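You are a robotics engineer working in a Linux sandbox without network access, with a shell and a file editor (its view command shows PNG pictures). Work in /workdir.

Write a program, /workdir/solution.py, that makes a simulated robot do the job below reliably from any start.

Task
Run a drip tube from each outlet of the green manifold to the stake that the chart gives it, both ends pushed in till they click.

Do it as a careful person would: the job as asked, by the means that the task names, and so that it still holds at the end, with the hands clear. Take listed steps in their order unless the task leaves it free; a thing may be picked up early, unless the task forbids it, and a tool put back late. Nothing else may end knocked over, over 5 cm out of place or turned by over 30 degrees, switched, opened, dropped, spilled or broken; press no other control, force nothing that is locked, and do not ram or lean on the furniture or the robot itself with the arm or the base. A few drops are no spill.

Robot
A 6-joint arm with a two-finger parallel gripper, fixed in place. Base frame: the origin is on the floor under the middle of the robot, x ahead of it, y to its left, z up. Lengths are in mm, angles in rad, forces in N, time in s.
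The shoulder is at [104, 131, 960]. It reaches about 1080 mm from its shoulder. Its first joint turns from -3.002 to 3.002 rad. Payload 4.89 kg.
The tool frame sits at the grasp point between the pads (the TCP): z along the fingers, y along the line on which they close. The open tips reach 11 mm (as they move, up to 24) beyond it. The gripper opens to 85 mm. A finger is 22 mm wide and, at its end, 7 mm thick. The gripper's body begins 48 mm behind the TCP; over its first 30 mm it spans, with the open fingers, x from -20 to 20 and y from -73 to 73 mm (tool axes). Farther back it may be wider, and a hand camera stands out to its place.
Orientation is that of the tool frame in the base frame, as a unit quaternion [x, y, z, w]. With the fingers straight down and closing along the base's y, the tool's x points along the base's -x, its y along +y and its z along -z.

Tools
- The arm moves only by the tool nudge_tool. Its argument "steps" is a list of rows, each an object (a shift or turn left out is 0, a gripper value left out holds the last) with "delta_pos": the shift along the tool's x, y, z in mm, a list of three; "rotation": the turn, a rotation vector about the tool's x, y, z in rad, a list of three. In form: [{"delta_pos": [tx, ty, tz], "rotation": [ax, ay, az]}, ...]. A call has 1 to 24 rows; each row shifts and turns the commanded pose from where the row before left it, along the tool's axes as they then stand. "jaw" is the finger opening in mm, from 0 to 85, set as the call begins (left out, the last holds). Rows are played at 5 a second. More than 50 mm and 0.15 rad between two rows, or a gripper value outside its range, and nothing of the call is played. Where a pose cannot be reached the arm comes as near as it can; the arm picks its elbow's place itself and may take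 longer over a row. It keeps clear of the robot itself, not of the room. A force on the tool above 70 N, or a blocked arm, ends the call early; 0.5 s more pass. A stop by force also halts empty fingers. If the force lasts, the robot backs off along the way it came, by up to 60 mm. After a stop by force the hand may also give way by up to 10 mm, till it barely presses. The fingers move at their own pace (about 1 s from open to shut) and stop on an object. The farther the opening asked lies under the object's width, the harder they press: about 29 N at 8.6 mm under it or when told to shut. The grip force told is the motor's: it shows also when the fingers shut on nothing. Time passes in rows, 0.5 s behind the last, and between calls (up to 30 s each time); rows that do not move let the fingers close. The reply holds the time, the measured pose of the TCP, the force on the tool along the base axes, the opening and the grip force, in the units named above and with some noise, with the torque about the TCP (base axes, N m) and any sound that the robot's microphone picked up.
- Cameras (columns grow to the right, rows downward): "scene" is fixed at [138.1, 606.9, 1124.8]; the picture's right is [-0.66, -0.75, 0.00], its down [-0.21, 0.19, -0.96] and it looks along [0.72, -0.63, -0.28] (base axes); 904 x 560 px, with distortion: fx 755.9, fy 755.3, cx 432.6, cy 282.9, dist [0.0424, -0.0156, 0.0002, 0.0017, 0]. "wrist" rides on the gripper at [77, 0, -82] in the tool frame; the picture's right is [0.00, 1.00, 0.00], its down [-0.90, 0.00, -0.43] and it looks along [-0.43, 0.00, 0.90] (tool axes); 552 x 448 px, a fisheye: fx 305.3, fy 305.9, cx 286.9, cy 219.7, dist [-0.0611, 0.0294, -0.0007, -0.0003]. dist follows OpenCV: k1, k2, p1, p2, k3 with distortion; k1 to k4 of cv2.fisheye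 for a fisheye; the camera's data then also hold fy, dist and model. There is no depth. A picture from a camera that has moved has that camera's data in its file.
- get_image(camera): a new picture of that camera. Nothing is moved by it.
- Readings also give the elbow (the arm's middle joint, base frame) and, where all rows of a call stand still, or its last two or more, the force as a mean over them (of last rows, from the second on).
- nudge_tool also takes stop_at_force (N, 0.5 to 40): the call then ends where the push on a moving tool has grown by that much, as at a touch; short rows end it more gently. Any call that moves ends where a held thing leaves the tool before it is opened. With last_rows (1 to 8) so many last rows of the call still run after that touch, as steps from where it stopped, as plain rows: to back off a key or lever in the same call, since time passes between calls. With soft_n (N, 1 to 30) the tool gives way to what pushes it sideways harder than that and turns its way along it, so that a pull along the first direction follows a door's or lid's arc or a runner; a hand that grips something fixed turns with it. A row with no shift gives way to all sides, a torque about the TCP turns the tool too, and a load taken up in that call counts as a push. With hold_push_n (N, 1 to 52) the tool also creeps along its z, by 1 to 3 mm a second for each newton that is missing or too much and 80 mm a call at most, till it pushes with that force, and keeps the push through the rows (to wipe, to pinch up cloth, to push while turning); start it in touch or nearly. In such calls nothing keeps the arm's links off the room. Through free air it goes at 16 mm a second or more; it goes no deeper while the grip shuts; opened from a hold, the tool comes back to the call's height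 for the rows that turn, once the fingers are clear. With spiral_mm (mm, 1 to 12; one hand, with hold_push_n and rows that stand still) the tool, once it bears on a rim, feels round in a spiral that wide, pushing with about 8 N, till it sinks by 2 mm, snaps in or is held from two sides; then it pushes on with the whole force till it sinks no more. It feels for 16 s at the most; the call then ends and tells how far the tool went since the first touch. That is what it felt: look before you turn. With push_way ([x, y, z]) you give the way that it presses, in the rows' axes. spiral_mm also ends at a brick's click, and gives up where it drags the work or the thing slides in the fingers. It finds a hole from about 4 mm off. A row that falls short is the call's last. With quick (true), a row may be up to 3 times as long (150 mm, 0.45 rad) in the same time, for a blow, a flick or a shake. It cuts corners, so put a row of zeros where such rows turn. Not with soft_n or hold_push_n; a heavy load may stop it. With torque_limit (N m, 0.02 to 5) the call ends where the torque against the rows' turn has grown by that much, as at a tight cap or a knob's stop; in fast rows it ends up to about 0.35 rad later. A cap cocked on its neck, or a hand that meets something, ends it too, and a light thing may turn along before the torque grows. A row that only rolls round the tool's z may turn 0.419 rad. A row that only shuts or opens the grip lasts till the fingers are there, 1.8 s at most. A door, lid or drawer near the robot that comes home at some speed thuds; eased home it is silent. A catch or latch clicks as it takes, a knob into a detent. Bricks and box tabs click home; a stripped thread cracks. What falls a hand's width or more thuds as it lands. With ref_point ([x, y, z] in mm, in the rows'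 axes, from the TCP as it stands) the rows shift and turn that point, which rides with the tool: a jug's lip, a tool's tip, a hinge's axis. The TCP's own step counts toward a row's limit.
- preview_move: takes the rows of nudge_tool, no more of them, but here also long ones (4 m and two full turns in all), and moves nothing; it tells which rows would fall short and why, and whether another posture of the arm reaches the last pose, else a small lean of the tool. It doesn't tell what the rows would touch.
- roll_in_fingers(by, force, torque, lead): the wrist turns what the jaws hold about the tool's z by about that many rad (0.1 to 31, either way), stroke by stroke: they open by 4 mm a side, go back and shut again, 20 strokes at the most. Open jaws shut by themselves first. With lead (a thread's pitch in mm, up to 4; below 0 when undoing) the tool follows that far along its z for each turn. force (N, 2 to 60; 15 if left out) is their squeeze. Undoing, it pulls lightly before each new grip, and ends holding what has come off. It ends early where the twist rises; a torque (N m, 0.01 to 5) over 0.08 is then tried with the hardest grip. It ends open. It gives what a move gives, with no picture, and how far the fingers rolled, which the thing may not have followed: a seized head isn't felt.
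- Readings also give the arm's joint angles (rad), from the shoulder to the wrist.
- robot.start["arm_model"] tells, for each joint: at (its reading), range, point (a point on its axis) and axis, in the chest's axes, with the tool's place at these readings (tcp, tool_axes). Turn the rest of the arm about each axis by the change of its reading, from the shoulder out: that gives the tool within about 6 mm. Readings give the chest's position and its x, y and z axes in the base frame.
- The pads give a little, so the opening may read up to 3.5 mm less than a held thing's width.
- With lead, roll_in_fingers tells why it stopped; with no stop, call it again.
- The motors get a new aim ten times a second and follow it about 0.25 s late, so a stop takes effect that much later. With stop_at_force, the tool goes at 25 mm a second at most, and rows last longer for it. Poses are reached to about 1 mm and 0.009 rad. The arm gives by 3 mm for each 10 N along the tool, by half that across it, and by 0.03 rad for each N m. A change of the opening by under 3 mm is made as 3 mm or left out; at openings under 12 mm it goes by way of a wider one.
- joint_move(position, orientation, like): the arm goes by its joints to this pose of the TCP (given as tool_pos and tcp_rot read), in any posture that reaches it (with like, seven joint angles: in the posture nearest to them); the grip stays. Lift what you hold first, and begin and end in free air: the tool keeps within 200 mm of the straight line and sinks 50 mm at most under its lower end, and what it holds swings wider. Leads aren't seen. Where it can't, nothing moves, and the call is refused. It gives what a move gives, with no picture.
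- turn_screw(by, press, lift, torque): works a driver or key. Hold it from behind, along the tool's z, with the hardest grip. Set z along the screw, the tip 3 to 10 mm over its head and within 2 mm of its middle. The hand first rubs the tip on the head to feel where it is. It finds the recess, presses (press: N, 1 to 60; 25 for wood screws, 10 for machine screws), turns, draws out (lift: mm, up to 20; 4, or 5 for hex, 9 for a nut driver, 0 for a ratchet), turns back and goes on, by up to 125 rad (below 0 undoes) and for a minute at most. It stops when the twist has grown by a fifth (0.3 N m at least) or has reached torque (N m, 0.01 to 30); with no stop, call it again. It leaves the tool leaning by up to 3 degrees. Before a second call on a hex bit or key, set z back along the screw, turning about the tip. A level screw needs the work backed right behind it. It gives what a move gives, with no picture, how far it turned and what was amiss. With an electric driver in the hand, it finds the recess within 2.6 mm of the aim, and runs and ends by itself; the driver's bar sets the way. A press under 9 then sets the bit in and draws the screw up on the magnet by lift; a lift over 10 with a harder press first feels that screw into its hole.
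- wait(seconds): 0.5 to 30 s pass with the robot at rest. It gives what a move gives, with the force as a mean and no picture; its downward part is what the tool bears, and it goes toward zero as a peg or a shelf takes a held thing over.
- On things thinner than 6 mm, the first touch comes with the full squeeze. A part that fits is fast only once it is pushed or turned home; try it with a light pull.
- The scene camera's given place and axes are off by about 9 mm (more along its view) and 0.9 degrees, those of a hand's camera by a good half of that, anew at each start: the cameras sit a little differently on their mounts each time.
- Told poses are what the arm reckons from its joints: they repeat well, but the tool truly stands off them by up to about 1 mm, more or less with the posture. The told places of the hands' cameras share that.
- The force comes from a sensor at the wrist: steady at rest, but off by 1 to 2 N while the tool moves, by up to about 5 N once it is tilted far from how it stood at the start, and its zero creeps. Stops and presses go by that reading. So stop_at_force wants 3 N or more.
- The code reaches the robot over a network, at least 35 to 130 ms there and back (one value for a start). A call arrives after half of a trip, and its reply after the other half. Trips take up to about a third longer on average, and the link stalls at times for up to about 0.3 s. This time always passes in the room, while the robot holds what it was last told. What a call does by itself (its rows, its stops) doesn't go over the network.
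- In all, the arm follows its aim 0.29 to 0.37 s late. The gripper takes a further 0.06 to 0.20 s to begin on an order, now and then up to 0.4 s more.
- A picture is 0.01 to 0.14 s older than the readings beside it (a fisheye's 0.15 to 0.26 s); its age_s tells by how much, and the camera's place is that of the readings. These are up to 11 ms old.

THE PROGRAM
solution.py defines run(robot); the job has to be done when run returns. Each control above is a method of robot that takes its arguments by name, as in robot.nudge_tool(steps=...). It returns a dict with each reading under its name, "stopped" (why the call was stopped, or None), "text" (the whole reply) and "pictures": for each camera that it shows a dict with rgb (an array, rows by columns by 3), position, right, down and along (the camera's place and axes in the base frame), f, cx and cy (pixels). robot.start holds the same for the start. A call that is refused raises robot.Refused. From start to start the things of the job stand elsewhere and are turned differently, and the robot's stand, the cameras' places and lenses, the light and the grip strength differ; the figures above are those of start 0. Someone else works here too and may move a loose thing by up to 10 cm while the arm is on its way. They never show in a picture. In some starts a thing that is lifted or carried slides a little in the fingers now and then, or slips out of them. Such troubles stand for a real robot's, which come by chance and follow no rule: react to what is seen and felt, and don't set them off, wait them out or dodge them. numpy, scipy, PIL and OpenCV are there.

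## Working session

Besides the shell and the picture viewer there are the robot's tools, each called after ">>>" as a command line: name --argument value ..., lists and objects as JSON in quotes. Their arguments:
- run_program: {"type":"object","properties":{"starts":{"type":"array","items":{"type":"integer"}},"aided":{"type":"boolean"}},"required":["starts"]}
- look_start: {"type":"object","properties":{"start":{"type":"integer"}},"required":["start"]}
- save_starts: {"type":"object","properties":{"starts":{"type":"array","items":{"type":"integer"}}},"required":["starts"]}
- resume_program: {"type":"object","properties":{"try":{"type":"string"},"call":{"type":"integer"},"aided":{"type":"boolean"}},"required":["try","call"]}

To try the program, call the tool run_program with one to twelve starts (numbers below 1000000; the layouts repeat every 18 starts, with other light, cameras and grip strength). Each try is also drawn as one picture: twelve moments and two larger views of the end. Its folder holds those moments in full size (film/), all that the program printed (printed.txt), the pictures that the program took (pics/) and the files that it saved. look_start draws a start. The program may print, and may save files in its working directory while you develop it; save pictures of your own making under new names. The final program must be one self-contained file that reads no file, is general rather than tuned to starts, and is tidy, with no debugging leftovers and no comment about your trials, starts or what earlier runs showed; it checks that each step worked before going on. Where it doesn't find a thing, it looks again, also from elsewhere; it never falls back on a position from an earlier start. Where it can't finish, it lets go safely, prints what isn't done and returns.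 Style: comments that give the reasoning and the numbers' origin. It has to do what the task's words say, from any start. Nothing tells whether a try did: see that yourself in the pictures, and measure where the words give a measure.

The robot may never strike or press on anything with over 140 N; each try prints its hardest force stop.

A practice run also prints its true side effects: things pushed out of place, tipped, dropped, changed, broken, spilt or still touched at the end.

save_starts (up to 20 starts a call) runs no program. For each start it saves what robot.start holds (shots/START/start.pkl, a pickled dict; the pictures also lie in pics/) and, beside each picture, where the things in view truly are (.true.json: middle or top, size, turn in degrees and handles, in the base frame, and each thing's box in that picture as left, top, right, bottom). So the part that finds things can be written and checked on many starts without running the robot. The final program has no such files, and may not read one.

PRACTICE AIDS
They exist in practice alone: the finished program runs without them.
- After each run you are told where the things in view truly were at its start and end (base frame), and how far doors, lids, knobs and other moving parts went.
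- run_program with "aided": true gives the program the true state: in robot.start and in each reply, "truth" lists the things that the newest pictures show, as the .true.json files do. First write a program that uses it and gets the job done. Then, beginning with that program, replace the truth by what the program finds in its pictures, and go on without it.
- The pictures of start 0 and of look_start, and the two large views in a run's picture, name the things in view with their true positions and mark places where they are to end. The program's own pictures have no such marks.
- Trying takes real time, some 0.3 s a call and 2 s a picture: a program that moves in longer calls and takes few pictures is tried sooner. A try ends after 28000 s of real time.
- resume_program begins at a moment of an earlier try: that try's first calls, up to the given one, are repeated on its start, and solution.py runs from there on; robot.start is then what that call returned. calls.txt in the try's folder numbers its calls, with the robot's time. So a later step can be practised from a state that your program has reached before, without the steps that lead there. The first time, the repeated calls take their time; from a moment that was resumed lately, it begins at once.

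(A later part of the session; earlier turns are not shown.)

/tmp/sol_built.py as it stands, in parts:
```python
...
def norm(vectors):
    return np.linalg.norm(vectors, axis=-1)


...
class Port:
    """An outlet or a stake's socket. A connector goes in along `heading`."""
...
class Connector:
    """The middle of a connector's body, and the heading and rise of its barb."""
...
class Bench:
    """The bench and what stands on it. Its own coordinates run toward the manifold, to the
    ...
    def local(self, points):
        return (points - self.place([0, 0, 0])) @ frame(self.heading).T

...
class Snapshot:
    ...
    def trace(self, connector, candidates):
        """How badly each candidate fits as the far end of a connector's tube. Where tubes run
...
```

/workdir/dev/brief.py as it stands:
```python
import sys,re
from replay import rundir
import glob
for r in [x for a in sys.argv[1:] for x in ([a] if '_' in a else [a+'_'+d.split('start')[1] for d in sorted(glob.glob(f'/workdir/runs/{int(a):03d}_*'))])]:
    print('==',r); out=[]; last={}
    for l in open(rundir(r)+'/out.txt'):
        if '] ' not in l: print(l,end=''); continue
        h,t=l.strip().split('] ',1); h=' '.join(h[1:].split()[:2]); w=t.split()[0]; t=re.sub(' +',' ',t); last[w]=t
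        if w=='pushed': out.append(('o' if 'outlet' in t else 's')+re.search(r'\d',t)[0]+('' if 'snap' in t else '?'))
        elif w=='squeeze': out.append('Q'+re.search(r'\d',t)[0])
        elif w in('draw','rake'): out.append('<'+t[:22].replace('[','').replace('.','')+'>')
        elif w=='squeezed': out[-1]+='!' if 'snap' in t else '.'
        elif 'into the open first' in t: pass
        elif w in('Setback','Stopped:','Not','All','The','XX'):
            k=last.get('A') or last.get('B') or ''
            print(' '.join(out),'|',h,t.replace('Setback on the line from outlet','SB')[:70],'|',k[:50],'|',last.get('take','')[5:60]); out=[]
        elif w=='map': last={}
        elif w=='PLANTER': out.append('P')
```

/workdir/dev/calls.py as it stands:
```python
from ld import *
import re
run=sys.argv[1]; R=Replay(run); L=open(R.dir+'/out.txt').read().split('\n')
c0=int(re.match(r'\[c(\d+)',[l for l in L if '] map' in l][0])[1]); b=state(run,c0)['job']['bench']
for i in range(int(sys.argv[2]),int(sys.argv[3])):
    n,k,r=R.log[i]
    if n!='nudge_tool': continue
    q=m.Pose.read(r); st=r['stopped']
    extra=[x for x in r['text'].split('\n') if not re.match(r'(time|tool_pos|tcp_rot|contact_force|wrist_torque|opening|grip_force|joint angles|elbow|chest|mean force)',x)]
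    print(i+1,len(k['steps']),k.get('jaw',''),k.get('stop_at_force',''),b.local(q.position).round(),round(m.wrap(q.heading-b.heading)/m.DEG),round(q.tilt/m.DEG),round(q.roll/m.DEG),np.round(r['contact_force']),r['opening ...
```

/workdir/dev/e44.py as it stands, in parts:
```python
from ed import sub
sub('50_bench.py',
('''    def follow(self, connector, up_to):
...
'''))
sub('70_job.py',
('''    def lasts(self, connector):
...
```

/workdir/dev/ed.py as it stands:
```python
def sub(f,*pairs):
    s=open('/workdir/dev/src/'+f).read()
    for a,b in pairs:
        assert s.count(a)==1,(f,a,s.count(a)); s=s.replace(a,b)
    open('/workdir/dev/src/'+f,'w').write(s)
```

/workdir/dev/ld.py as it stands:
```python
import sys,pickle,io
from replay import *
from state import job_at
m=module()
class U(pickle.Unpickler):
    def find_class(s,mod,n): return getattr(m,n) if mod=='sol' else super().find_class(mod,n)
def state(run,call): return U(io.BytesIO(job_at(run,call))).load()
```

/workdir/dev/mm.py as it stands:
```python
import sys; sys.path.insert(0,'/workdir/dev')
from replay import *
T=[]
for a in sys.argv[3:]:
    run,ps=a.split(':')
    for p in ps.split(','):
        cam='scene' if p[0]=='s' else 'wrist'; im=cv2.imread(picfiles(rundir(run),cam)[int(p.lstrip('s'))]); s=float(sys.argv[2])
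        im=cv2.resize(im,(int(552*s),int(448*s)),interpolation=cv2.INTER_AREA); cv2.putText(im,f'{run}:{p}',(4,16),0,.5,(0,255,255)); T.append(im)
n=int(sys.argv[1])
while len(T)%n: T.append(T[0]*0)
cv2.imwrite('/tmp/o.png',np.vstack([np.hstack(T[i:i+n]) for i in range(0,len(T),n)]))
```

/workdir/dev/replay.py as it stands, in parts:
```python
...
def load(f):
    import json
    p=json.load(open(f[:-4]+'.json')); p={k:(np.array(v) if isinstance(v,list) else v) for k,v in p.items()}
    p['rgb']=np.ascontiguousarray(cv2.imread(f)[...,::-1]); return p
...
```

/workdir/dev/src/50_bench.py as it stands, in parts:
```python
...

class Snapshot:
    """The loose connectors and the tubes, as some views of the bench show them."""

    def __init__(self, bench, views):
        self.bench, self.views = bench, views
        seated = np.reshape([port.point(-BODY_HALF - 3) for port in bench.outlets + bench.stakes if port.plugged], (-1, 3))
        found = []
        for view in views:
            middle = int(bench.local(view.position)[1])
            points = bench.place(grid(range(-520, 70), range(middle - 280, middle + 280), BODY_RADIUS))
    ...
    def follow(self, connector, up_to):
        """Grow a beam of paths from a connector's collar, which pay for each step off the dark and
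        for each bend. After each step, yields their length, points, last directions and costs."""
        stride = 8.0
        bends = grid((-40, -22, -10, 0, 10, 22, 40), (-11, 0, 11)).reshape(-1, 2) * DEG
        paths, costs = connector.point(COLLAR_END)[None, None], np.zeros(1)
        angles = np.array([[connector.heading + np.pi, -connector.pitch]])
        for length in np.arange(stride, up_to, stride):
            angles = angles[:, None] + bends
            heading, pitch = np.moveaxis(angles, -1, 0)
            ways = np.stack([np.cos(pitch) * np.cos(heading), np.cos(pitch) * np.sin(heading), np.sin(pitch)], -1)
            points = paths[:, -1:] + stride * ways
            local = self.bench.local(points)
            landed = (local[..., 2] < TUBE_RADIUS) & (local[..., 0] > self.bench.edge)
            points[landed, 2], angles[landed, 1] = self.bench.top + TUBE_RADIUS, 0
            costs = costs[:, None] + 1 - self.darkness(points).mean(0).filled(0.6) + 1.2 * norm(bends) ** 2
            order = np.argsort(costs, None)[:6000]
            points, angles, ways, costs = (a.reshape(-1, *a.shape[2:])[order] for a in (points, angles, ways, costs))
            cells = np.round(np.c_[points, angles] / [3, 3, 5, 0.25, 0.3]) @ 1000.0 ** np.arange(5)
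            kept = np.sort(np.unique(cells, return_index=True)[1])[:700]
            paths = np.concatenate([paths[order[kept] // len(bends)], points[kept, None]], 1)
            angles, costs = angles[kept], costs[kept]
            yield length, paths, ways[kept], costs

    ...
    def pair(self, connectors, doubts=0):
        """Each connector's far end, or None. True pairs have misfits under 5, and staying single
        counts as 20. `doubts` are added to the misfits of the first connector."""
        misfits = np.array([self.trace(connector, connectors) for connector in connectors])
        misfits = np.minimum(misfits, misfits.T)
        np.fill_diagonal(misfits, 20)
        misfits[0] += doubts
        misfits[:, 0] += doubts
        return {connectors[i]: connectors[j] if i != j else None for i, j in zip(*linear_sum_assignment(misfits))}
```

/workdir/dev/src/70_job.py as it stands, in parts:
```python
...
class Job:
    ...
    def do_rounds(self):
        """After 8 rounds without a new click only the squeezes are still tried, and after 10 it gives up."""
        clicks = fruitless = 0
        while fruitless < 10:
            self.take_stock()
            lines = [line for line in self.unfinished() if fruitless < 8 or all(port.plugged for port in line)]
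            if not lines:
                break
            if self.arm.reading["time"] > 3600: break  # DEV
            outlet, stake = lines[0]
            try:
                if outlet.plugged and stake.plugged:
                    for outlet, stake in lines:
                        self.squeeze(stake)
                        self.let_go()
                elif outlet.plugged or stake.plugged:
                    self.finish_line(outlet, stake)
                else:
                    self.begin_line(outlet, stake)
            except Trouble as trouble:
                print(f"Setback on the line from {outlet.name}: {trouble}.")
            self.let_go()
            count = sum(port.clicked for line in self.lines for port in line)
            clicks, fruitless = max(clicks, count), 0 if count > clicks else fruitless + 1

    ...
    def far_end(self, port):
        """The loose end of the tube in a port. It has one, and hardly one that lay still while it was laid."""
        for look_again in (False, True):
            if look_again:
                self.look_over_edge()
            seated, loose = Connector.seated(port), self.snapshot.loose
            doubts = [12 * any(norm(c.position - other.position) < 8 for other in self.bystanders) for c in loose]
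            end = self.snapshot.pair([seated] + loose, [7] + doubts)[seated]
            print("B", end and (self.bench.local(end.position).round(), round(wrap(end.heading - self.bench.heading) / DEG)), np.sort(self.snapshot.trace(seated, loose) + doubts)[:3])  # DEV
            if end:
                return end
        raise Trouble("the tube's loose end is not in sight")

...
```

```bash
cd /workdir/dev; python3 calls.py 44_82 74 82;  python3 calls.py 44_82 97 105; python3 calls.py 44_82 811 819; python3 calls.py 44_85 686 694; python3 mm.py 3 0.9 44_82:32,34,41,190,191 44_85:148
```

```text
75 7 18.0  [-101.  275.  165.] 59 34 -15 [ 1.  0. -1.] 18.0  joints allow a turn about the tool's z of: [3.84, -2.269]
76 6   [-85. 288.  71.] 59 34 -15 [ 1. -0. -1.] 18.0  joints allow a turn about the tool's z of: [3.84, -2.269]
77 10  6 [-64. 305.  36.] 59 34 -15 [ 1.  1. -0.] 18.0  joints allow a turn about the tool's z of: [3.665, -2.269]
78 16  4 [-59. 308.  29.] 59 34 -15 [ 1.  0. -0.] 18.0  joints allow a turn about the tool's z of: [3.665, -2.269] s
79 1   [-60. 307.  29.] 59 34 -15 [ 2.  0. -0.] 18.0  joints allow a turn about the tool's z of: [3.665, -2.269]
80 3 0  [-60. 307.  31.] 59 34 -15 [1. 0. 1.] 0.0  joints allow a turn about the tool's z of: [3.665, -2.269] s
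82 3 22.0  [-60. 307.  31.] 59 34 -15 [1. 0. 0.] 22.0  joints allow a turn about the tool's z of: [3.665, -2.269]
99 3 18.0  [-100.  191.  165.] 87 4 -15 [ 1. -0. -0.] 18.0  joints allow a turn about the tool's z of: [4.363, -1.745]
100 5   [-91. 192.  79.] 87 4 -15 [ 0. -0. -0.] 18.0  joints allow a turn about the tool's z of: [4.363, -1.745]
101 10  6 [-79. 195.  36.] 87 4 -15 [ 0. -0. -0.] 18.0  joints allow a turn about the tool's z of: [4.363, -1.745]
102 16  4 [-77. 195.  31.] 87 4 -15 [ 1. -0.  1.] 18.0  joints allow a turn about the tool's z of: [4.363, -1.745] s
103 1   [-77. 195.  31.] 87 4 -15 [ 1. -0.  0.] 18.0  joints allow a turn about the tool's z of: [4.363, -1.745]
104 2 22.0  [-77. 195.  32.] 87 4 -15 [ 1. -0.  1.] 22.0  joints allow a turn about the tool's z of: [4.363, -1.745]
105 5   [-98. 191. 102.] 87 4 -15 [ 1. -0. -0.] 22.0  joints allow a turn about the tool's z of: [4.363, -1.745]
813 2 22.0  [-204.  273.  165.] 95 4 0 [ 0. -0.  0.] 22.4  joints allow a turn about the tool's z of: [4.363, -1.745]
814 5   [-204.  275.   78.] 95 4 0 [ 0. -0. -1.] 22.4  joints allow a turn about the tool's z of: [4.363, -1.745]
815 9  6 [-203.  278.   34.] 95 4 0 [ 0. -1.  0.] 22.4  joints allow a turn about the tool's z of: [4.363, -1.745]
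816 12  4 [-203.  279.   33.] 95 4 0 [ 0. -0.  0.] 22.4  joints allow a turn about the tool's z of: [4.363, -1.745] s
817 1   [-204.  278.   34.] 95 4 0 [-0. -0. -1.] 22.4  joints allow a turn about the tool's z of: [4.363, -1.745]
818 5   [-203.  273.  104.] 95 4 0 [ 0. -1. -0.] 22.4  joints allow a turn about the tool's z of: [4.363, -1.745]
819 3   [-203.  274.  165.] 95 4 0 [ 0. -1. -1.] 22.4  joints allow a turn about the tool's z of: [4.363, -1.745]
688 6 22.0  [-146.  339.  166.] 130 -27 -1 [ 1. -1. -1.] 22.4  joints allow a turn about the tool's z of: [4.712, -1.222]
689 5   [-135.  328.   74.] 130 -27 0 [ 0. -2. -2.] 22.4  joints allow a turn about the tool's z of: [4.712, -1.222]
690 9  6 [-122.  313.   36.] 130 -27 0 [ 0. -2.  2.] 22.4  joints allow a turn about the tool's z of: [4.712, -1.222]
691 13  4 [-122.  313.   36.] 130 -27 0 [ 0. -2.  0.] 22.4  joints allow a turn about the tool's z of: [4.712, -1.222] s
692 1   [-123.  314.   35.] 130 -27 0 [ 1. -2. -0.] 22.4  joints allow a turn about the tool's z of: [4.712, -1.222]
693 5   [-142.  337.   97.] 130 -27 -1 [ 0. -3. -1.] 22.4  joints allow a turn about the tool's z of: [4.712, -1.222]
694 3   [-143.  336.  164.] 130 -27 0 [ 1. -2. -1.] 22.4  joints allow a turn about the tool's z of: [4.712, -1.222]
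```

View /tmp/o.png

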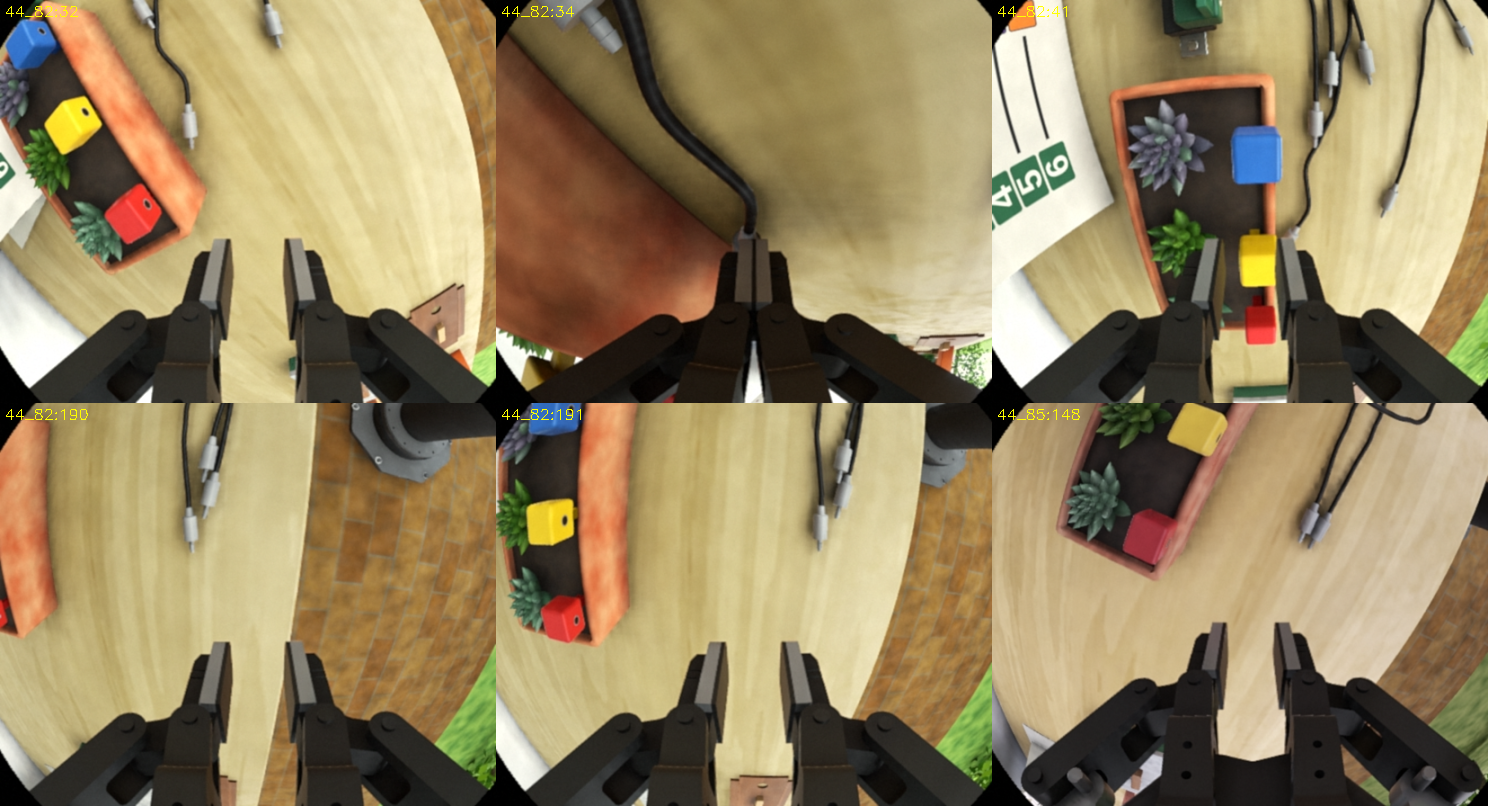

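```bash
cd /workdir/dev; cat /tmp/b1.txt /tmp/b2.txt | tr '\n' ' '; ls /tmp/bset | wc -l; pgrep -f mk_bset; cat > t_beam.py <<'E'
from ld import *
import pickle,glob,sys,time
m.print=lambda *a,**k:None
def load_case(f):
    D=pickle.load(open(f,'rb')); b=m.Bench([m.Port(*o) for o in D['outlets']]); b.edge=D['edge']; V=[]
    for v in D['V']:
        w=object.__new__(m.BenchView); w.__dict__.update(v); w.dark=np.float32(v['dark']/255); w.clear=np.float32(v['clear']); V.append(w)
    s=object.__new__(m.Snapshot); s.bench=b; s.views=V; s.loose=[m.Connector(*c) for c in D['loose']]
    if (D['run'],D['c'])==('44_107',156): D['true']=np.array([-247,-307,6.])
    return D,s,m.Connector.seated(m.Port(*D['port']))
if __name__=='__main__':
    R=[]; t0=time.time()
    for f in sorted(glob.glob('/tmp/bset/*.pkl')):
        D,s,seated=load_case(f)
        if D['true'] is None or not s.loose: continue
        d=[m.norm(s.bench.local(c.position)-D['true']) for c in s.loose]; k=int(np.argmin(d))
        if d[k]>10: continue
        M=s.trace(seated,s.loose); back=s.trace(s.loose[k],[seated])[0]; w=np.delete(M,k).min() if len(M)>1 else 999
        R.append((M[k],back,w))
        if min(M[k],back)>8 or w-min(M[k],back)<6: print(D['run'],D['c'],round(M[k],1),round(back,1),'wrong',round(w,1),flush=True)
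    R=np.array(R); print(len(R),'fwd',np.percentile(R[:,0],[50,90,97,100]).round(1),'back',np.percentile(R[:,1],[50,90,97,100]).round(1),'min',np.percentile(R[:,:2].min(1),[50,90,97,100]).round(1),time.time()-t0)
E
OMP_NUM_THREADS=1 timeout 560 python3 t_beam.py
```

```text
44_107 5 44_62 6 44_70 6 44_79 6 44_82 9 44_83 6 44_85 6 44_89 6 42_36 6 42_37 6 42_39 6 42_40 6 42_41 7 43_51 6 43_52 6 43_56 6 43_60 6 43_61 6 43_64 7 43_67 6 43_71 5 41_20 6 41_24 6 41_44 6 147
13655
41_20 100 3.0 2.9 wrong 4.5
41_20 459 3.5 3.4 wrong 5.3
41_24 625 4.1 4.2 wrong 9.4
41_44 128 2.6 2.6 wrong 6.5
41_44 533 2.4 2.6 wrong 5.9
42_36 101 9.2 9.9 wrong 10.0
42_36 231 8.4 26.9 wrong 34.4
42_36 515 8.4 8.1 wrong 20.5
42_37 103 3.4 3.6 wrong 7.3
42_39 109 2.2 2.1 wrong 2.7
42_39 487 2.2 2.4 wrong 2.4
42_40 102 2.5 2.4 wrong 6.7
42_41 96 4.1 19.2 wrong 4.7
43_51 221 1.6 1.7 wrong 4.9
43_51 474 2.2 2.4 wrong 3.7
43_51 97 1.8 2.1 wrong 6.6
43_52 483 2.0 2.1 wrong 4.3
43_56 223 5.4 7.4 wrong 11.2
43_56 468 5.4 5.4 wrong 6.8
43_56 99 6.0 5.9 wrong 7.9
43_61 485 2.8 2.9 wrong 5.2
43_64 141 2.4 2.4 wrong 2.3
43_64 301 2.4 2.1 wrong 8.0
43_64 669 2.7 2.6 wrong 4.8
43_67 222 4.0 4.5 wrong 4.8
43_67 540 4.7 4.7 wrong 7.0
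43_71 128 4.4 5.4 wrong 4.6
44_107 156 86.5 225.9 wrong 8.1
44_107 315 8.0 212.3 wrong 12.6
44_107 715 22.2 9.2 wrong 63.0
44_62 131 7.0 7.3 wrong 9.4
44_62 731 5.0 5.1 wrong 7.6
44_79 494 4.9 4.7 wrong 7.7
44_82 208 4.3 202.5 wrong 4.2
44_83 150 1.9 1.6 wrong 4.9
44_85 421 4.1 3.2 wrong 8.0
44_85 611 2.9 3.3 wrong 6.8
44_85 879 2.5 3.2 wrong 8.1
147 fwd [  3.4   6.3   8.4 224.2] back [  3.4   7.2 102.2 225.9] min [ 3.2  6.1  8.1 86.5] 168.2599811553955
```

```bash
cd /workdir/dev; python3 - <<'E'
from ed import sub
sub('50_bench.py',
("""            order = np.argsort(costs, None)[:6000]
""","""            order = np.argsort(costs, None)
"""),
("""            cells = np.round(np.c_[points, angles] / [3, 3, 5, 0.25, 0.3]) @ 1000.0 ** np.arange(5)
            kept = np.sort(np.unique(cells, return_index=True)[1])[:700]
""","""            # The best path of each cell goes on. The coarse cells keep a lone tube in the beam
            # where a broad bundle of others would fill it.
            states = np.c_[points, angles]
            kept = np.union1d(first_in_cells(states, [3, 3, 5, 0.25, 0.3])[:450],
                              first_in_cells(states, [7, 7, 25, 0.5, 3])[:350])
"""),
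("""class Snapshot:
""","""def first_in_cells(states, cell):
    \"\"\"The index of the first state in each cell of this size, in rising order.\"\"\"
    keys = np.round(states / cell) @ 1000.0 ** np.arange(len(cell))
    return np.sort(np.unique(keys, return_index=True)[1])


class Snapshot:
"""))
E
python3 build.py; pgrep -f mk_bset; OMP_NUM_THREADS=1 timeout 570 python3 t_beam.py | awk '$3>8 || $4>8 || NF>8'
```

```text
42_36 101 9.2 9.0 wrong 10.0
42_36 515 8.4 8.0 wrong 11.9
42_43 243 9.7 10.3 wrong 13.4
42_43 768 9.1 9.3 wrong 13.2
42_43 889 9.4 9.0 wrong 999
42_43 99 9.7 9.9 wrong 13.1
44_107 156 9.3 10.4 wrong 8.8
44_107 315 8.0 9.1 wrong 8.0
44_107 715 9.1 9.2 wrong 9.5
167 fwd [3.4 6.6 9.1 9.7] back [ 3.4  6.8  9.1 10.4] min [3.3 6.5 9.  9.7] 261.6948518753052
```

```bash
cd /workdir/dev; grep -n "first_in_cells" src/50_bench.py; cat ../runs/0{38,39,40,41,42,43,44}_*/out.txt 2>/dev/null | grep -o "Setback on.*" | sed 's/.*: //' | sort | uniq -c | sort -rn; grep -l -E "slipped|has slid|no longer where|planter has moved" ../runs/0{3,4}*/out.txt | tr '\n' ' '; cat build.py
```

```text
80:def first_in_cells(states, cell):
179:            kept = np.union1d(first_in_cells(states, [3, 3, 5, 0.25, 0.3])[:450],
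180:                              first_in_cells(states, [7, 7, 25, 0.5, 3])[:350])
     81 the connector has to be moved into the open first.
     28 the connector was not found in its stake.
     16 the tube is caught.
     16 the fingers did not get hold of one thing alone.
      9 the hand was stopped on its way down.
      9 the connector sits badly in the fingers.
      8 the connector is no longer where it was seen.
      7 the connector did not go in.
      6 the tube's loose end is not in sight.
      4 the connector has slid in the fingers.
      3 no loose tube is in sight.
      2 the hand met something on its way down.
      1 the planter has moved.
      1 the connector slipped out of the fingers.
      1 the connector did not click.
../runs/033_start13/out.txt ../runs/033_start4/out.txt ../runs/034_start13/out.txt ../runs/034_start21/out.txt ../runs/034_start28/out.txt ../runs/035_start25/out.txt ../runs/038_start47/out.txt ../runs/039_start20/out.txt ../runs/039_start24/out.txt ../runs/039_start50/out.txt ../runs/043_start64/out.txt ../runs/043_start71/out.txt ../runs/044_start89/out.txt import sys,glob,re
def source(extra=None,final=False):
    s=''.join(open(f).read() for f in sorted(glob.glob('/workdir/dev/src/*.py')))
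    if final: return ''.join(l for l in s.splitlines(True) if not l.rstrip().endswith('# DEV')).rstrip()+'\n'
    if extra: s+=open(f'/workdir/dev/{extra}').read()
    return s+open('/workdir/dev/rec.py').read()
if __name__=='__main__':
    a=sys.argv[1] if len(sys.argv)>1 else None
    s=source(final=True) if a=='final' else source(a)
    compile(s,'solution.py','exec'); open('/workdir/solution.py','w').write(s)
```

```bash
cd /workdir/dev; python3 brief.py 43_64 44_89 43_71 | cut -c1-230; for r in 043_start64 044_start89; do grep -E "before|take|slipped" ../runs/$r/out.txt | cut -c1-120; done
```

```text
== 43_64
 | c49 p24 SB 3: the connector is no longer where it was seen. | A [-38. 200. 6.] [ -51. -245. 6.] 504 None wait 0  | 
<rake 10 -32 129 2]> o3 s3 o5 s5 o6 <draw 18 35 -203 -385> s6 <draw 18 35 -77 168 > o4 s4 o1 s1 <draw 0 0 -68 325 6> o2 s2 | c1030 p212 All lines are run, and every end has clicked. |  | 
== 44_89
<draw 221 163 -42 43> o3 s3 o5 s5 <draw 59 147 -268 45> <draw 40 99 -265 92 > o6 s6 <draw 100 0 -83 177 > <draw 0 0 -132 190 6> o4 s4 o1 s1 | c883 p171 SB 2: the connector has slid in the fingers. | A [-97. 322. 6.] [-161. -130. 6
o2 s2 | c1032 p197 All lines are run, and every end has clicked. |  | 
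== 43_71
<draw 178 147 -36 59> o3 s3 o5 s5 o6 s6 <draw 36 91 -115 58 > | c494 p104 SB 4: the tube is caught. | A [-135. 157. 6.] [-169. -298. 13.] -139 24 wait 0 | True 12.9 [-1.52 -0. 1.36] tilt 4 roll 0 collar -19.0
<draw 9 0 -34 124 6> o4 s4 o1 s1 | c810 p166 SB 2: the connector is no longer where it was seen. | A [-509. -252. 6.] None 764 None wait 0 [0] | 
 | c824 p173 SB 2: the connector is no longer where it was seen. | A [-47. 216. 130.] None 1110 460 wait 0 [0] | 
 | c844 p183 SB 2: no loose tube is in sight. |  | 
 | c864 p193 SB 2: no loose tube is in sight. |  | 
 | c888 p205 SB 2: the connector is no longer where it was seen. | A [-504. -249. 20.] None 1052 None wait 0 [0] | 
 | c908 p215 SB 2: no loose tube is in sight. |  | 
<rake 10 -525 -275 2> | c968 p241 SB 2: the connector is no longer where it was seen. | A [-504. -240. 18.] None 1025 None wait 0 [0] | 
 | c978 p246 Not done: no tube has clicked into outlet 2, the stake of line 2. |  | 
[c95 p41 221s] take True 12.8 [-0.57  0.    0.89] tilt 4 roll 0 collar -19.5
[c106 p42 271s] before outlet 3 -0.25 [0.1  0.12 0.  ]
[c152 p51 366s] take True 12.8 [0.23 0.   0.9 ] tilt 4 roll 0 collar -19.25
[c158 p53 379s] before the stake of line 3 0.5 [0.36 0.02 0.  ]
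[c196 p54 492s] pushed the stake of line 3 snap 12.5 slid 0.75 [11.95 -0.16  0.42] [ 1.02 -0.16 -0.14]
[c220 p62 546s] take True 12.8 [ 0.47 -0.    2.37] tilt 4 roll 5 collar -19.5
[c255 p70 658s] take True 12.8 [-0.11  0.    1.13] tilt 4 roll 0 collar -19.75
[c266 p71 708s] before outlet 5 -0.5 [0.19 0.   0.  ]
[c312 p80 806s] take True 12.8 [ 0.74 -0.    1.16] tilt 4 roll 0 collar -19.0
[c318 p82 820s] before the stake of line 5 0.0 [-0.41  0.01  0.  ]
[c351 p83 915s] pushed the stake of line 5 snap 12.5 slid -0.5 [12.27 -0.6   0.03] [-0.09  0.67 -2.3 ]
[c375 p91 966s] take True 12.8 [ 0.22 -0.    0.94] tilt 4 roll 0 collar -20.25
[c410 p99 1080s] take True 12.8 [ 0.27 -0.    0.94] tilt 4 roll 0 collar -19.5
[c421 p100 1129s] before outlet 6 0.25 [-0.01  0.62  0.  ]
[c469 p109 1234s] take True 4.1 [0.89 0.   2.32] tilt 4 roll 0 collar None
[c496 p117 1293s] take True 12.8 [0.09 0.   1.19] tilt 4 roll 0 collar -19.25
[c502 p119 1306s] before the stake of line 6 0.25 [ 0.22 -0.09  0.  ]
[c536 p120 1403s] pushed the stake of line 6 snap 12.9 slid -0.25 [13.07 -0.61  0.17] [ 0.65 -0.41 -1.55]
[c560 p128 1452s] take True 12.8 [1.2  0.   0.99] tilt 4 roll 0 collar -19.75
[c595 p136 1563s] take True 3.5 [-0.62 -0.    3.96] tilt 24 roll -5 collar None
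[c622 p144 1623s] take True 12.8 [ 0.19 -0.    1.15] tilt 4 roll 0 collar -18.75
[c633 p145 1672s] before outlet 4 -0.25 [-0.06  0.01  0.  ]
[c680 p154 1768s] take True 12.8 [-0.97 -0.    1.15] tilt 4 roll 0 collar -20.25
[c686 p156 1781s] before the stake of line 4 0.0 [0.29 0.33 0.  ]
[c737 p157 1941s] pushed the stake of line 4 snap 12.4 slid -0.5 [12.72 -0.55 -0.33] [ 0.87  0.46 -0.49]
[c761 p165 1989s] take True 12.8 [-0.8  -0.    1.18] tilt 3 roll 0 collar -19.5
[c772 p166 2039s] before outlet 1 -0.25 [-0.36  0.04  0.  ]
[c819 p175 2135s] take True 12.8 [-0.31 -0.    1.3 ] tilt 4 roll 0 collar -19.0
[c825 p177 2148s] before the stake of line 1 0.0 [-0.03  0.16  0.  ]
[c862 p178 2257s] pushed the stake of line 1 snap 10.7 slid 0.0 [10.5  -0.22  0.4 ] [ 1.43 -0.99  0.23]
[c886 p186 2304s] take True 12.8 [-0.4  -0.    4.89] tilt 4 roll -15 collar -19.5
[c913 p194 2362s] take True 12.8 [ 0.03 -0.    1.04] tilt 4 roll 0 collar -19.75
[c924 p195 2412s] before outlet 2 -0.25 [0.08 0.1  0.  ]
[c972 p204 2508s] take True 12.8 [-0.3  -0.    1.08] tilt 4 roll 0 collar -19.25
[c979 p206 2522s] before the stake of line 2 0.25 [-0.34 -0.1   0.  ]
[c1017 p207 2636s] pushed the stake of line 2 snap 11.5 slid 0.5 [11.96  0.17  0.3 ] [ 4.34  0.11 -0.02]
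[c56 p25 112s] take True 2.4 [0.02 0.   1.77] tilt 14 roll -5 collar None
[c83 p33 177s] take True 12.9 [-0.53  0.    0.89] tilt 4 roll 0 collar -19.25
[c94 p34 226s] before outlet 3 0.25 [0.15 0.24 0.  ]
[c141 p43 330s] take True 12.9 [ 0.64 -0.    0.91] tilt 4 roll 0 collar -19.5
[c147 p45 342s] before the stake of line 3 -0.25 [0.4  0.36 0.  ]
[c191 p46 473s] pushed the stake of line 3 snap 13.0 slid -0.25 [12.26  0.51  0.01] [0.76 0.53 0.83]
[c215 p54 525s] take True 12.9 [-0.22 -0.    0.98] tilt 4 roll 0 collar -18.75
[c226 p55 572s] before outlet 5 0.25 [-0.12  0.31  0.  ]
[c270 p64 663s] take True 12.9 [1.01 0.   0.83] tilt 4 roll 0 collar -18.75
[c276 p66 675s] before the stake of line 5 -0.25 [0.45 0.4  0.  ]
[c317 p67 797s] pushed the stake of line 5 snap 11.6 slid 0.0 [11.02  1.05 -0.27] [ 3.18  0.24 -1.34]
[c341 p75 851s] take True 3.9 [-1.76 -0.    0.92] tilt 4 roll 0 collar None
[c368 p83 915s] take True 3.6 [-0.57 -0.    1.07] tilt 4 roll 0 collar None
[c395 p91 973s] take True 12.9 [-0.97 -0.    1.08] tilt 4 roll 0 collar -19.0
[c406 p92 1021s] before outlet 6 0.25 [0.25 0.23 0.  ]
[c448 p101 1104s] take True 12.9 [1.19 0.   0.6 ] tilt 4 roll 0 collar -19.0
[c454 p103 1116s] before the stake of line 6 0.0 [0.14 0.12 0.  ]
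[c504 p104 1263s] pushed the stake of line 6 snap 11.3 slid 0.25 [11.55  0.58  1.32] [ 0.44  0.25 -0.39]
[c528 p112 1309s] take True 12.3 [-1.38  0.    6.99] tilt 4 roll 0 collar -26.5
[c555 p120 1366s] take True 12.9 [-0.95 -0.    0.95] tilt 4 roll 0 collar -19.5
[c582 p128 1425s] take True 12.9 [-0.16  0.    0.71] tilt 4 roll 0 collar -19.5
[c593 p129 1474s] before outlet 4 0.25 [0.09 0.3  0.  ]
[c660 p138 1615s] take True 12.9 [-0.9   0.   -0.33] tilt 4 roll 0 collar -20.75
[c666 p140 1627s] before the stake of line 4 0.0 [0.24 0.11 0.  ]
[c721 p141 1797s] pushed the stake of line 4 snap 12.6 slid -0.25 [12.52 -0.26  1.23] [ 0.87 -0.74  0.95]
[c745 p149 1844s] take True 12.9 [-0.51 -0.    1.1 ] tilt 4 roll 0 collar -19.25
[c756 p150 1893s] before outlet 1 -0.5 [-0.08 -0.11  0.  ]
[c801 p159 1980s] take True 12.9 [-0.8   0.    0.93] tilt 4 roll 0 collar -19.25
[c807 p161 1992s] before the stake of line 1 -0.75 [0.41 0.19 0.  ]
[c847 p162 2111s] pushed the stake of line 1 snap 11.3 slid -0.25 [11.07 -0.46  0.34] [ 0.3  -0.02  0.33]
[c871 p170 2157s] take True 12.9 [-0.76  0.    0.63] tilt 4 roll 0 collar -13.75
[c882 p171 2206s] before outlet 2 5.0 [0.7 0.2 0. ]
[c910 p179 2273s] take True 12.9 [ 1.61 -0.    0.68] tilt 4 roll 0 collar -19.25
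[c921 p180 2319s] before outlet 2 -0.25 [0.17 0.05 0.  ]
[c966 p189 2405s] take True 12.9 [-1.15  0.    0.84] tilt 4 roll 0 collar -18.5
[c973 p191 2419s] before the stake of line 2 0.0 [-0.12 -0.03  0.  ]
[c1019 p192 2559s] pushed the stake of line 2 snap 12.2 slid 0.75 [10.97  0.23  0.98] [-0.84  1.76  0.45]
```

```bash
cd /workdir/dev; python3 - <<'E'
from ed import sub
sub('70_job.py',
("""        \"\"\"The loose end of the tube in a port. It has one, and hardly one that lay still while it was laid.\"\"\"
        for look_again in (False, True):
""","""        \"\"\"The loose end of the tube in a port. It has one, and hardly one that lay still while it was
        laid: those are ruled out until a look over the bench's edge has shown no better one.\"\"\"
        for look_again, doubt in ((False, 30), (True, 12)):
"""),
("doubts = [12 * any(","doubts = [doubt * any("),
("After 8 rounds without a new click only the squeezes are still tried, and after 10 it gives up.","After 12 rounds without a new click only the squeezes are still tried, and after 14 it gives up."),
("while fruitless < 10:","while fruitless < 14:"),
("if fruitless < 8 or","if fruitless < 12 or"),
("> 3600: break","> 4000: break"))
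sub('50_bench.py',("True pairs have misfits under 5,","True pairs have misfits under 10,"))
E
python3 build.py; rm -rf src_045; cp -r src src_045; cat t_choice.py | head -20; timeout 300 python3 t_choice.py 44_107:156 | cut -c1-200
```

```text
from snap import *
class Stop(Exception): pass
for a in sys.argv[1:]:
    run,cs=a.split(':'); cs=list(map(int,cs.split(',')))
    for c,p,j in jobs(run,lambda k,c,j:any(abs(c-x)<4 for x in cs)):
        b=j.bench; print('==',run,c,end=' '); con,far,r=j.choose_tube(); j.spot=j.spot_beside(con,r)
        def close_on(hold,pose,side): print('   hold',round(pose.tilt/m.DEG),round(pose.roll/m.DEG),'spot',loc(j,j.spot)); raise Stop
        def come_down(pose,jaw): raise Stop
        j.close_on=close_on; j.come_down=come_down
        print('   flanked',[loc(j,x) for x in j.snapshot.loose if j.snapshot.flanked(x)],'far handy',j.is_handy(far))
        if r or not j.is_easy(con,j.grasp_pose(con,0)):
            try: print('   rivals',r,end=' '); j.draw_out(con,1)
            except (Stop,m.Trouble) as e: print(e,end='')
== 44_107 156 A [-73. 318.   6.] [-126. -137.   12.] 132 0 wait 5 [3, 3, 4, 4, 5]
   flanked [(-175, 135, 6, 108), (-115, -227, 6, -83), (-126, -137, 12, -87)] far handy False
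```

>>> run_program --starts '[125,118,117,120,122,109,111,113]'

```text
start 125: the program ran to its end; ended at 2372 s after 925 calls; force stops 0; side effects: none; picture: runs/045_start125/film.png
truly, at the start (base frame, mm): drip tube middle [742.0, 141.0, 744.0]; tube connector middle [688.0, 365.0, 746.0], turned 15.0 degrees; tube connector middle [801.0, -83.0, 746.0], turned -159.0 degrees; drip tube middle [646.0, 52.0, 743.0]; tube connector middle [638.0, 281.0, 746.0], turned 6.0 degrees; tube connector middle [662.0, -179.0, 746.0], turned 165.0 degrees; drip tube middle [688.0, -56.0, 743.0]; tube connector middle [642.0, 164.0, 746.0], turned 33.0 degrees; tube connector middle [676.0, -281.0, 746.0], turned 0.0 degrees; drip tube middle [690.0, 41.0, 746.0]; tube connector middle [577.0, 242.0, 746.0], turned 20.0 degrees; tube connector middle [823.0, -146.0, 746.0], turned -133.0 degrees; drip tube middle [764.0, 16.0, 743.0]; tube connector middle [806.0, 241.0, 746.0], turned 164.0 degrees; tube connector middle [765.0, -207.0, 746.0], turned 177.0 degrees; drip tube middle [733.0, -13.0, 746.0]
truly, at the end (base frame, mm): drip tube middle [707.0, 124.0, 777.0]; tube connector middle [817.0, 27.0, 779.0], turned 70.0 degrees; tube connector middle [808.0, 223.0, 841.0], turned 113.0 degrees; drip tube middle [726.0, -127.0, 783.0]; tube connector middle [821.0, -9.0, 779.0], turned -52.0 degrees; tube connector middle [842.0, -219.0, 841.0], turned -85.0 degrees; drip tube middle [734.0, -178.0, 792.0]; tube connector middle [824.0, -45.0, 779.0], turned -74.0 degrees; tube connector middle [848.0, -290.0, 841.0], turned -99.0 degrees; drip tube middle [698.0, 225.0, 792.0]; tube connector middle [811.0, 99.0, 779.0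], turned 96.0 degrees; tube connector middle [785.0, 365.0, 841.0], turned 101.0 degrees; drip tube middle [723.0, -62.0, 775.0]; tube connector middle [814.0, 63.0, 779.0], turned 94.0 degrees; tube connector middle [834.0, -147.0, 841.0], turned 98.0 degrees; drip tube middle [690.0, 205.0, 783.0]

start 118: the program ran to its end; ended at 2464 s after 957 calls; force stops 0; side effects: none; picture: runs/045_start118/film.png
truly, at the start (base frame, mm): drip tube middle [600.0, -52.0, 747.0]; tube connector middle [546.0, 163.0, 749.0], turned -148.0 degrees; tube connector middle [564.0, -273.0, 749.0], turned -20.0 degrees; drip tube middle [587.0, 125.0, 747.0]; tube connector middle [653.0, 346.0, 749.0], turned -22.0 degrees; tube connector middle [530.0, -96.0, 749.0], turned 174.0 degrees; drip tube middle [638.0, -13.0, 747.0]; tube connector middle [677.0, 201.0, 749.0], turned 6.0 degrees; tube connector middle [509.0, -190.0, 749.0], turned 143.0 degrees; drip tube middle [706.0, 162.0, 746.0]; tube connector middle [767.0, 379.0, 749.0], turned -25.0 degrees; tube connector middle [672.0, -64.0, 749.0], turned 174.0 degrees; drip tube middle [706.0, -16.0, 745.0]; tube connector middle [743.0, 212.0, 749.0], turned 147.0 degrees; tube connector middle [694.0, -246.0, 749.0], turned 15.0 degrees; drip tube middle [762.0, 33.0, 746.0]
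truly, at the end (base frame, mm): drip tube middle [677.0, -157.0, 796.0]; tube connector middle [783.0, -34.0, 782.0], turned 87.0 degrees; tube connector middle [778.0, -285.0, 844.0], turned -88.0 degrees; drip tube middle [680.0, 252.0, 793.0]; tube connector middle [790.0, 146.0, 782.0], turned 74.0 degrees; tube connector middle [772.0, 328.0, 844.0], turned -172.0 degrees; drip tube middle [675.0, -104.0, 785.0]; tube connector middle [784.0, 2.0, 782.0], turned -91.0 degrees; tube connector middle [775.0, -213.0, 844.0], turned -90.0 degrees; drip tube middle [679.0, -47.0, 778.0]; tube connector middle [787.0, 74.0, 782.0], turned -89.0 degrees; tube connector middle [773.0, -142.0, 844.0], turned -95.0 degrees; drip tube middle [675.0, 152.0, 778.0]; tube connector middle [786.0, 38.0, 782.0], turned 74.0 degrees; tube connector middle [765.0, 256.0, 844.0], turned 95.0 degrees; drip tube middle [688.0, 256.0, 796.0]

start 117: the program ran to its end; ended at 2599 s after 1008 calls; force stops 0; side effects: none; picture: runs/045_start117/film.png
truly, at the start (base frame, mm): drip tube middle [624.0, 13.0, 744.0]; tube connector middle [591.0, 236.0, 748.0], turned 178.0 degrees; tube connector middle [566.0, -191.0, 748.0], turned -53.0 degrees; drip tube middle [607.0, 163.0, 746.0]; tube connector middle [647.0, 390.0, 748.0], turned -1.0 degrees; tube connector middle [559.0, -62.0, 748.0], turned 57.0 degrees; drip tube middle [719.0, -2.0, 747.0]; tube connector middle [790.0, 215.0, 748.0], turned -21.0 degrees; tube connector middle [642.0, -201.0, 749.0], turned -171.0 degrees; drip tube middle [706.0, 122.0, 746.0]; tube connector middle [736.0, 351.0, 748.0], turned -9.0 degrees; tube connector middle [671.0, -105.0, 747.0], turned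 159.0 degrees; drip tube middle [714.0, 30.0, 744.0]; tube connector middle [699.0, 258.0, 748.0], turned -12.0 degrees; tube connector middle [723.0, -199.0, 748.0], turned -177.0 degrees; drip tube middle [774.0, 93.0, 744.0]
truly, at the end (base frame, mm): drip tube middle [725.0, 273.0, 793.0]; tube connector middle [794.0, 121.0, 781.0], turned 85.0 degrees; tube connector middle [844.0, 407.0, 843.0], turned 92.0 degrees; drip tube middle [712.0, 264.0, 782.0]; tube connector middle [793.0, 157.0, 781.0], turned 85.0 degrees; tube connector middle [843.0, 336.0, 843.0], turned 95.0 degrees; drip tube middle [684.0, -25.0, 777.0]; tube connector middle [793.0, 85.0, 781.0], turned -89.0 degrees; tube connector middle [770.0, -115.0, 843.0], turned -87.0 degrees; drip tube middle [717.0, 163.0, 781.0]; tube connector middle [794.0, 49.0, 781.0], turned -73.0 degrees; tube connector middle [842.0, 264.0, 843.0], turned 90.0 degrees; drip tube middle [677.0, -96.0, 784.0]; tube connector middle [793.0, 13.0, 781.0], turned -88.0 degrees; tube connector middle [776.0, -187.0, 843.0], turned -89.0 degrees; drip tube middle [682.0, -140.0, 794.0]

start 120: the program ran to its end; ended at 2361 s after 950 calls; force stops 0; side effects: none; picture: runs/045_start120/film.png
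truly, at the start (base frame, mm): drip tube middle [606.0, -105.0, 740.0]; tube connector middle [597.0, 121.0, 742.0], turned 165.0 degrees; tube connector middle [648.0, -331.0, 742.0], turned 0.0 degrees; drip tube middle [632.0, -27.0, 739.0]; tube connector middle [688.0, 196.0, 742.0], turned 168.0 degrees; tube connector middle [609.0, -255.0, 742.0], turned 156.0 degrees; drip tube middle [670.0, -94.0, 739.0]; tube connector middle [728.0, 125.0, 742.0], turned -10.0 degrees; tube connector middle [684.0, -320.0, 742.0], turned -175.0 degrees; drip tube middle [764.0, 56.0, 740.0]; tube connector middle [801.0, 279.0, 742.0], turned -165.0 degrees; tube connector middle [726.0, -171.0, 742.0], turned -6.0 degrees; drip tube middle [776.0, -94.0, 743.0]; tube connector middle [811.0, 131.0, 742.0], turned -14.0 degrees; tube connector middle [811.0, -315.0, 743.0], turned -130.0 degrees; drip tube middle [775.0, -12.0, 739.0]
truly, at the end (base frame, mm): drip tube middle [751.0, 179.0, 785.0]; tube connector middle [843.0, 33.0, 775.0], turned -78.0 degrees; tube connector middle [854.0, 319.0, 837.0], turned 95.0 degrees; drip tube middle [717.0, -227.0, 788.0]; tube connector middle [832.0, -112.0, 775.0], turned -10.0 degrees; tube connector middle [808.0, -360.0, 837.0], turned -95.0 degrees; drip tube middle [726.0, -110.0, 771.0]; tube connector middle [842.0, -4.0, 775.0], turned -83.0 degrees; tube connector middle [816.0, -216.0, 837.0], turned -105.0 degrees; drip tube middle [750.0, 86.0, 775.0]; tube connector middle [838.0, -40.0, 775.0], turned 84.0 degrees; tube connector middle [867.0, 175.0, 837.0], turned 97.0 degrees; drip tube middle [717.0, -179.0, 779.0]; tube connector middle [835.0, -76.0, 775.0], turned -91.0 degrees; tube connector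 middle [812.0, -288.0, 837.0], turned -100.0 degrees; drip tube middle [752.0, 183.0, 784.0]

start 122: the program ran to its end; ended at 2383 s after 930 calls; force stops 0; side effects: none; picture: runs/045_start122/film.png
truly, at the start (base frame, mm): drip tube middle [675.0, -58.0, 734.0]; tube connector middle [671.0, 167.0, 737.0], turned 16.0 degrees; tube connector middle [610.0, -277.0, 737.0], turned 155.0 degrees; drip tube middle [730.0, -7.0, 734.0]; tube connector middle [741.0, 223.0, 737.0], turned 166.0 degrees; tube connector middle [691.0, -234.0, 737.0], turned 1.0 degrees; drip tube middle [745.0, -221.0, 735.0]; tube connector middle [761.0, 9.0, 737.0], turned -43.0 degrees; tube connector middle [728.0, -452.0, 737.0], turned 171.0 degrees; drip tube middle [782.0, -58.0, 735.0]; tube connector middle [808.0, 171.0, 737.0], turned 167.0 degrees; tube connector middle [778.0, -288.0, 737.0], turned 2.0 degrees; drip tube middle [756.0, -121.0, 734.0]; tube connector middle [825.0, 97.0, 737.0], turned 88.0 degrees; tube connector middle [702.0, -342.0, 737.0], turned 163.0 degrees; drip tube middle [838.0, -70.0, 734.0]
truly, at the end (base frame, mm): drip tube middle [802.0, 90.0, 778.0]; tube connector middle [895.0, -50.0, 770.0], turned -89.0 degrees; tube connector middle [901.0, 228.0, 832.0], turned 103.0 degrees; drip tube middle [750.0, -294.0, 785.0]; tube connector middle [882.0, -193.0, 771.0], turned -65.0 degrees; tube connector middle [828.0, -430.0, 832.0], turned -105.0 degrees; drip tube middle [796.0, -3.0, 765.0]; tube connector middle [888.0, -121.0, 770.0], turned 55.0 degrees; tube connector middle [906.0, 85.0, 832.0], turned 97.0 degrees; drip tube middle [754.0, -248.0, 776.0]; tube connector middle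 [884.0, -157.0, 770.0], turned 83.0 degrees; tube connector middle [840.0, -359.0, 832.0], turned 93.0 degrees; drip tube middle [767.0, -181.0, 767.0]; tube connector middle [891.0, -86.0, 770.0], turned -40.0 degrees; tube connector middle [852.0, -288.0, 832.0], turned -110.0 degrees; drip tube middle [789.0, 77.0, 778.0]

start 109: the program ran to its end; ended at 1948 s after 778 calls; force stops 0; side effects: none; picture: runs/045_start109/film.png
truly, at the start (base frame, mm): drip tube middle [587.0, 99.0, 735.0]; tube connector middle [623.0, 318.0, 739.0], turned -23.0 degrees; tube connector middle [648.0, -115.0, 739.0], turned -145.0 degrees; drip tube middle [782.0, 197.0, 735.0]; tube connector middle [701.0, 413.0, 738.0], turned 110.0 degrees; tube connector middle [862.0, -20.0, 738.0], turned -177.0 degrees; drip tube middle [708.0, 61.0, 735.0]; tube connector middle [657.0, 283.0, 738.0], turned 6.0 degrees; tube connector middle [733.0, -166.0, 738.0], turned -169.0 degrees; drip tube middle [763.0, 89.0, 735.0]; tube connector middle [709.0, 312.0, 738.0], turned 52.0 degrees; tube connector middle [782.0, -140.0, 738.0], turned 110.0 degrees; drip tube middle [796.0, -19.0, 735.0]; tube connector middle [778.0, 211.0, 744.0], turned 89.0 degrees; tube connector middle [814.0, -249.0, 738.0], turned 43.0 degrees; drip tube middle [783.0, 63.0, 741.0]
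truly, at the end (base frame, mm): drip tube middle [770.0, 270.0, 783.0]; tube connector middle [874.0, 137.0, 772.0], turned -79.0 degrees; tube connector middle [858.0, 420.0, 834.0], turned 111.0 degrees; drip tube middle [764.0, 252.0, 774.0]; tube connector middle [869.0, 172.0, 772.0], turned 65.0 degrees; tube connector middle [877.0, 350.0, 834.0], turned 110.0 degrees; drip tube middle [785.0, -139.0, 787.0]; tube connector middle [890.0, -6.0, 772.0], turned -82.0 degrees; tube connector middle [889.0, -259.0, 834.0], turned -92.0 degrees; drip tube middle [778.0, -92.0, 776.0]; tube connector middle [886.0, 29.0, 772.0], turned -58.0 degrees; tube connector middle [882.0, -187.0, 834.0], turned -89.0 degrees; drip tube middle [786.0, 164.0, 771.0]; tube connector middle [882.0, 65.0, 772.0], turned 75.0 degrees; tube connector middle [896.0, 281.0, 834.0], turned 110.0 degrees; drip tube middle [776.0, -23.0, 768.0]

start 111: the program ran to its end; ended at 2175 s after 876 calls; force stops 0; side effects: none; picture: runs/045_start111/film.png
truly, at the start (base frame, mm): drip tube middle [644.0, -108.0, 743.0]; tube connector middle [615.0, 116.0, 746.0], turned 23.0 degrees; tube connector middle [741.0, -312.0, 746.0], turned -158.0 degrees; drip tube middle [710.0, 74.0, 743.0]; tube connector middle [690.0, 305.0, 746.0], turned 147.0 degrees; tube connector middle [727.0, -156.0, 746.0], turned 166.0 degrees; drip tube middle [851.0, -142.0, 743.0]; tube connector middle [865.0, 89.0, 746.0], turned 146.0 degrees; tube connector middle [845.0, -373.0, 746.0], turned 42.0 degrees; drip tube middle [853.0, 95.0, 744.0]; tube connector middle [835.0, 322.0, 746.0], turned -3.0 degrees; tube connector middle [875.0, -133.0, 746.0], turned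 -156.0 degrees; drip tube middle [760.0, -40.0, 743.0]; tube connector middle [731.0, 189.0, 746.0], turned 98.0 degrees; tube connector middle [804.0, -267.0, 746.0], turned 34.0 degrees; drip tube middle [827.0, -1.0, 743.0]
truly, at the end (base frame, mm): drip tube middle [800.0, 182.0, 796.0]; tube connector middle [890.0, 32.0, 779.0], turned 68.0 degrees; tube connector middle [900.0, 320.0, 841.0], turned 90.0 degrees; drip tube middle [784.0, 163.0, 783.0]; tube connector middle [891.0, 68.0, 779.0], turned 58.0 degrees; tube connector middle [897.0, 248.0, 841.0], turned 95.0 degrees; drip tube middle [791.0, 71.0, 777.0]; tube connector middle [892.0, -40.0, 779.0], turned 81.0 degrees; tube connector middle [894.0, 176.0, 841.0], turned 95.0 degrees; drip tube middle [787.0, -244.0, 795.0]; tube connector middle [893.0, -112.0, 779.0], turned -87.0 degrees; tube connector middle [890.0, -351.0, 841.0], turned -87.0 degrees; drip tube middle [781.0, -118.0, 774.0]; tube connector middle [892.0, -4.0, 779.0], turned -57.0 degrees; tube connector middle [875.0, -208.0, 841.0], turned -94.0 degrees; drip tube middle [781.0, -184.0, 783.0]

start 113: the program ran to its end; ended at 2331 s after 907 calls; force stops 0; side effects: none; picture: runs/045_start113/film.png
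truly, at the start (base frame, mm): drip tube middle [711.0, 43.0, 743.0]; tube connector middle [729.0, 271.0, 746.0], turned 174.0 degrees; tube connector middle [660.0, -182.0, 747.0], turned 153.0 degrees; drip tube middle [842.0, 227.0, 745.0]; tube connector middle [784.0, 450.0, 747.0], turned 17.0 degrees; tube connector middle [863.0, 4.0, 747.0], turned 169.0 degrees; drip tube middle [685.0, 36.0, 746.0]; tube connector middle [762.0, 233.0, 747.0], turned -65.0 degrees; tube connector middle [693.0, -180.0, 747.0], turned -135.0 degrees; drip tube middle [782.0, 120.0, 743.0]; tube connector middle [742.0, 339.0, 746.0], turned -174.0 degrees; tube connector middle [745.0, -104.0, 746.0], turned 145.0 degrees; drip tube middle [855.0, 55.0, 745.0]; tube connector middle [942.0, 265.0, 747.0], turned -31.0 degrees; tube connector middle [824.0, -170.0, 747.0], turned 179.0 degrees; drip tube middle [847.0, 113.0, 745.0]
truly, at the end (base frame, mm): drip tube middle [818.0, 260.0, 781.0]; tube connector middle [905.0, 155.0, 780.0], turned 82.0 degrees; tube connector middle [947.0, 330.0, 842.0], turned 94.0 degrees; drip tube middle [829.0, 268.0, 792.0]; tube connector middle [902.0, 120.0, 780.0], turned -94.0 degrees; tube connector middle [947.0, 402.0, 842.0], turned -90.0 degrees; drip tube middle [772.0, -143.0, 797.0]; tube connector middle [890.0, -24.0, 780.0], turned -93.0 degrees; tube connector middle [851.0, -280.0, 842.0], turned -95.0 degrees; drip tube middle [769.0, -94.0, 784.0]; tube connector middle [893.0, 12.0, 780.0], turned -39.0 degrees; tube connector middle [855.0, -208.0, 842.0], turned -91.0 degrees; drip tube middle [820.0, 171.0, 781.0]; tube connector middle [896.0, 48.0, 780.0], turned 85.0 degrees; tube connector middle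 [948.0, 258.0, 842.0], turned 91.0 degrees; drip tube middle [777.0, -23.0, 776.0]
```

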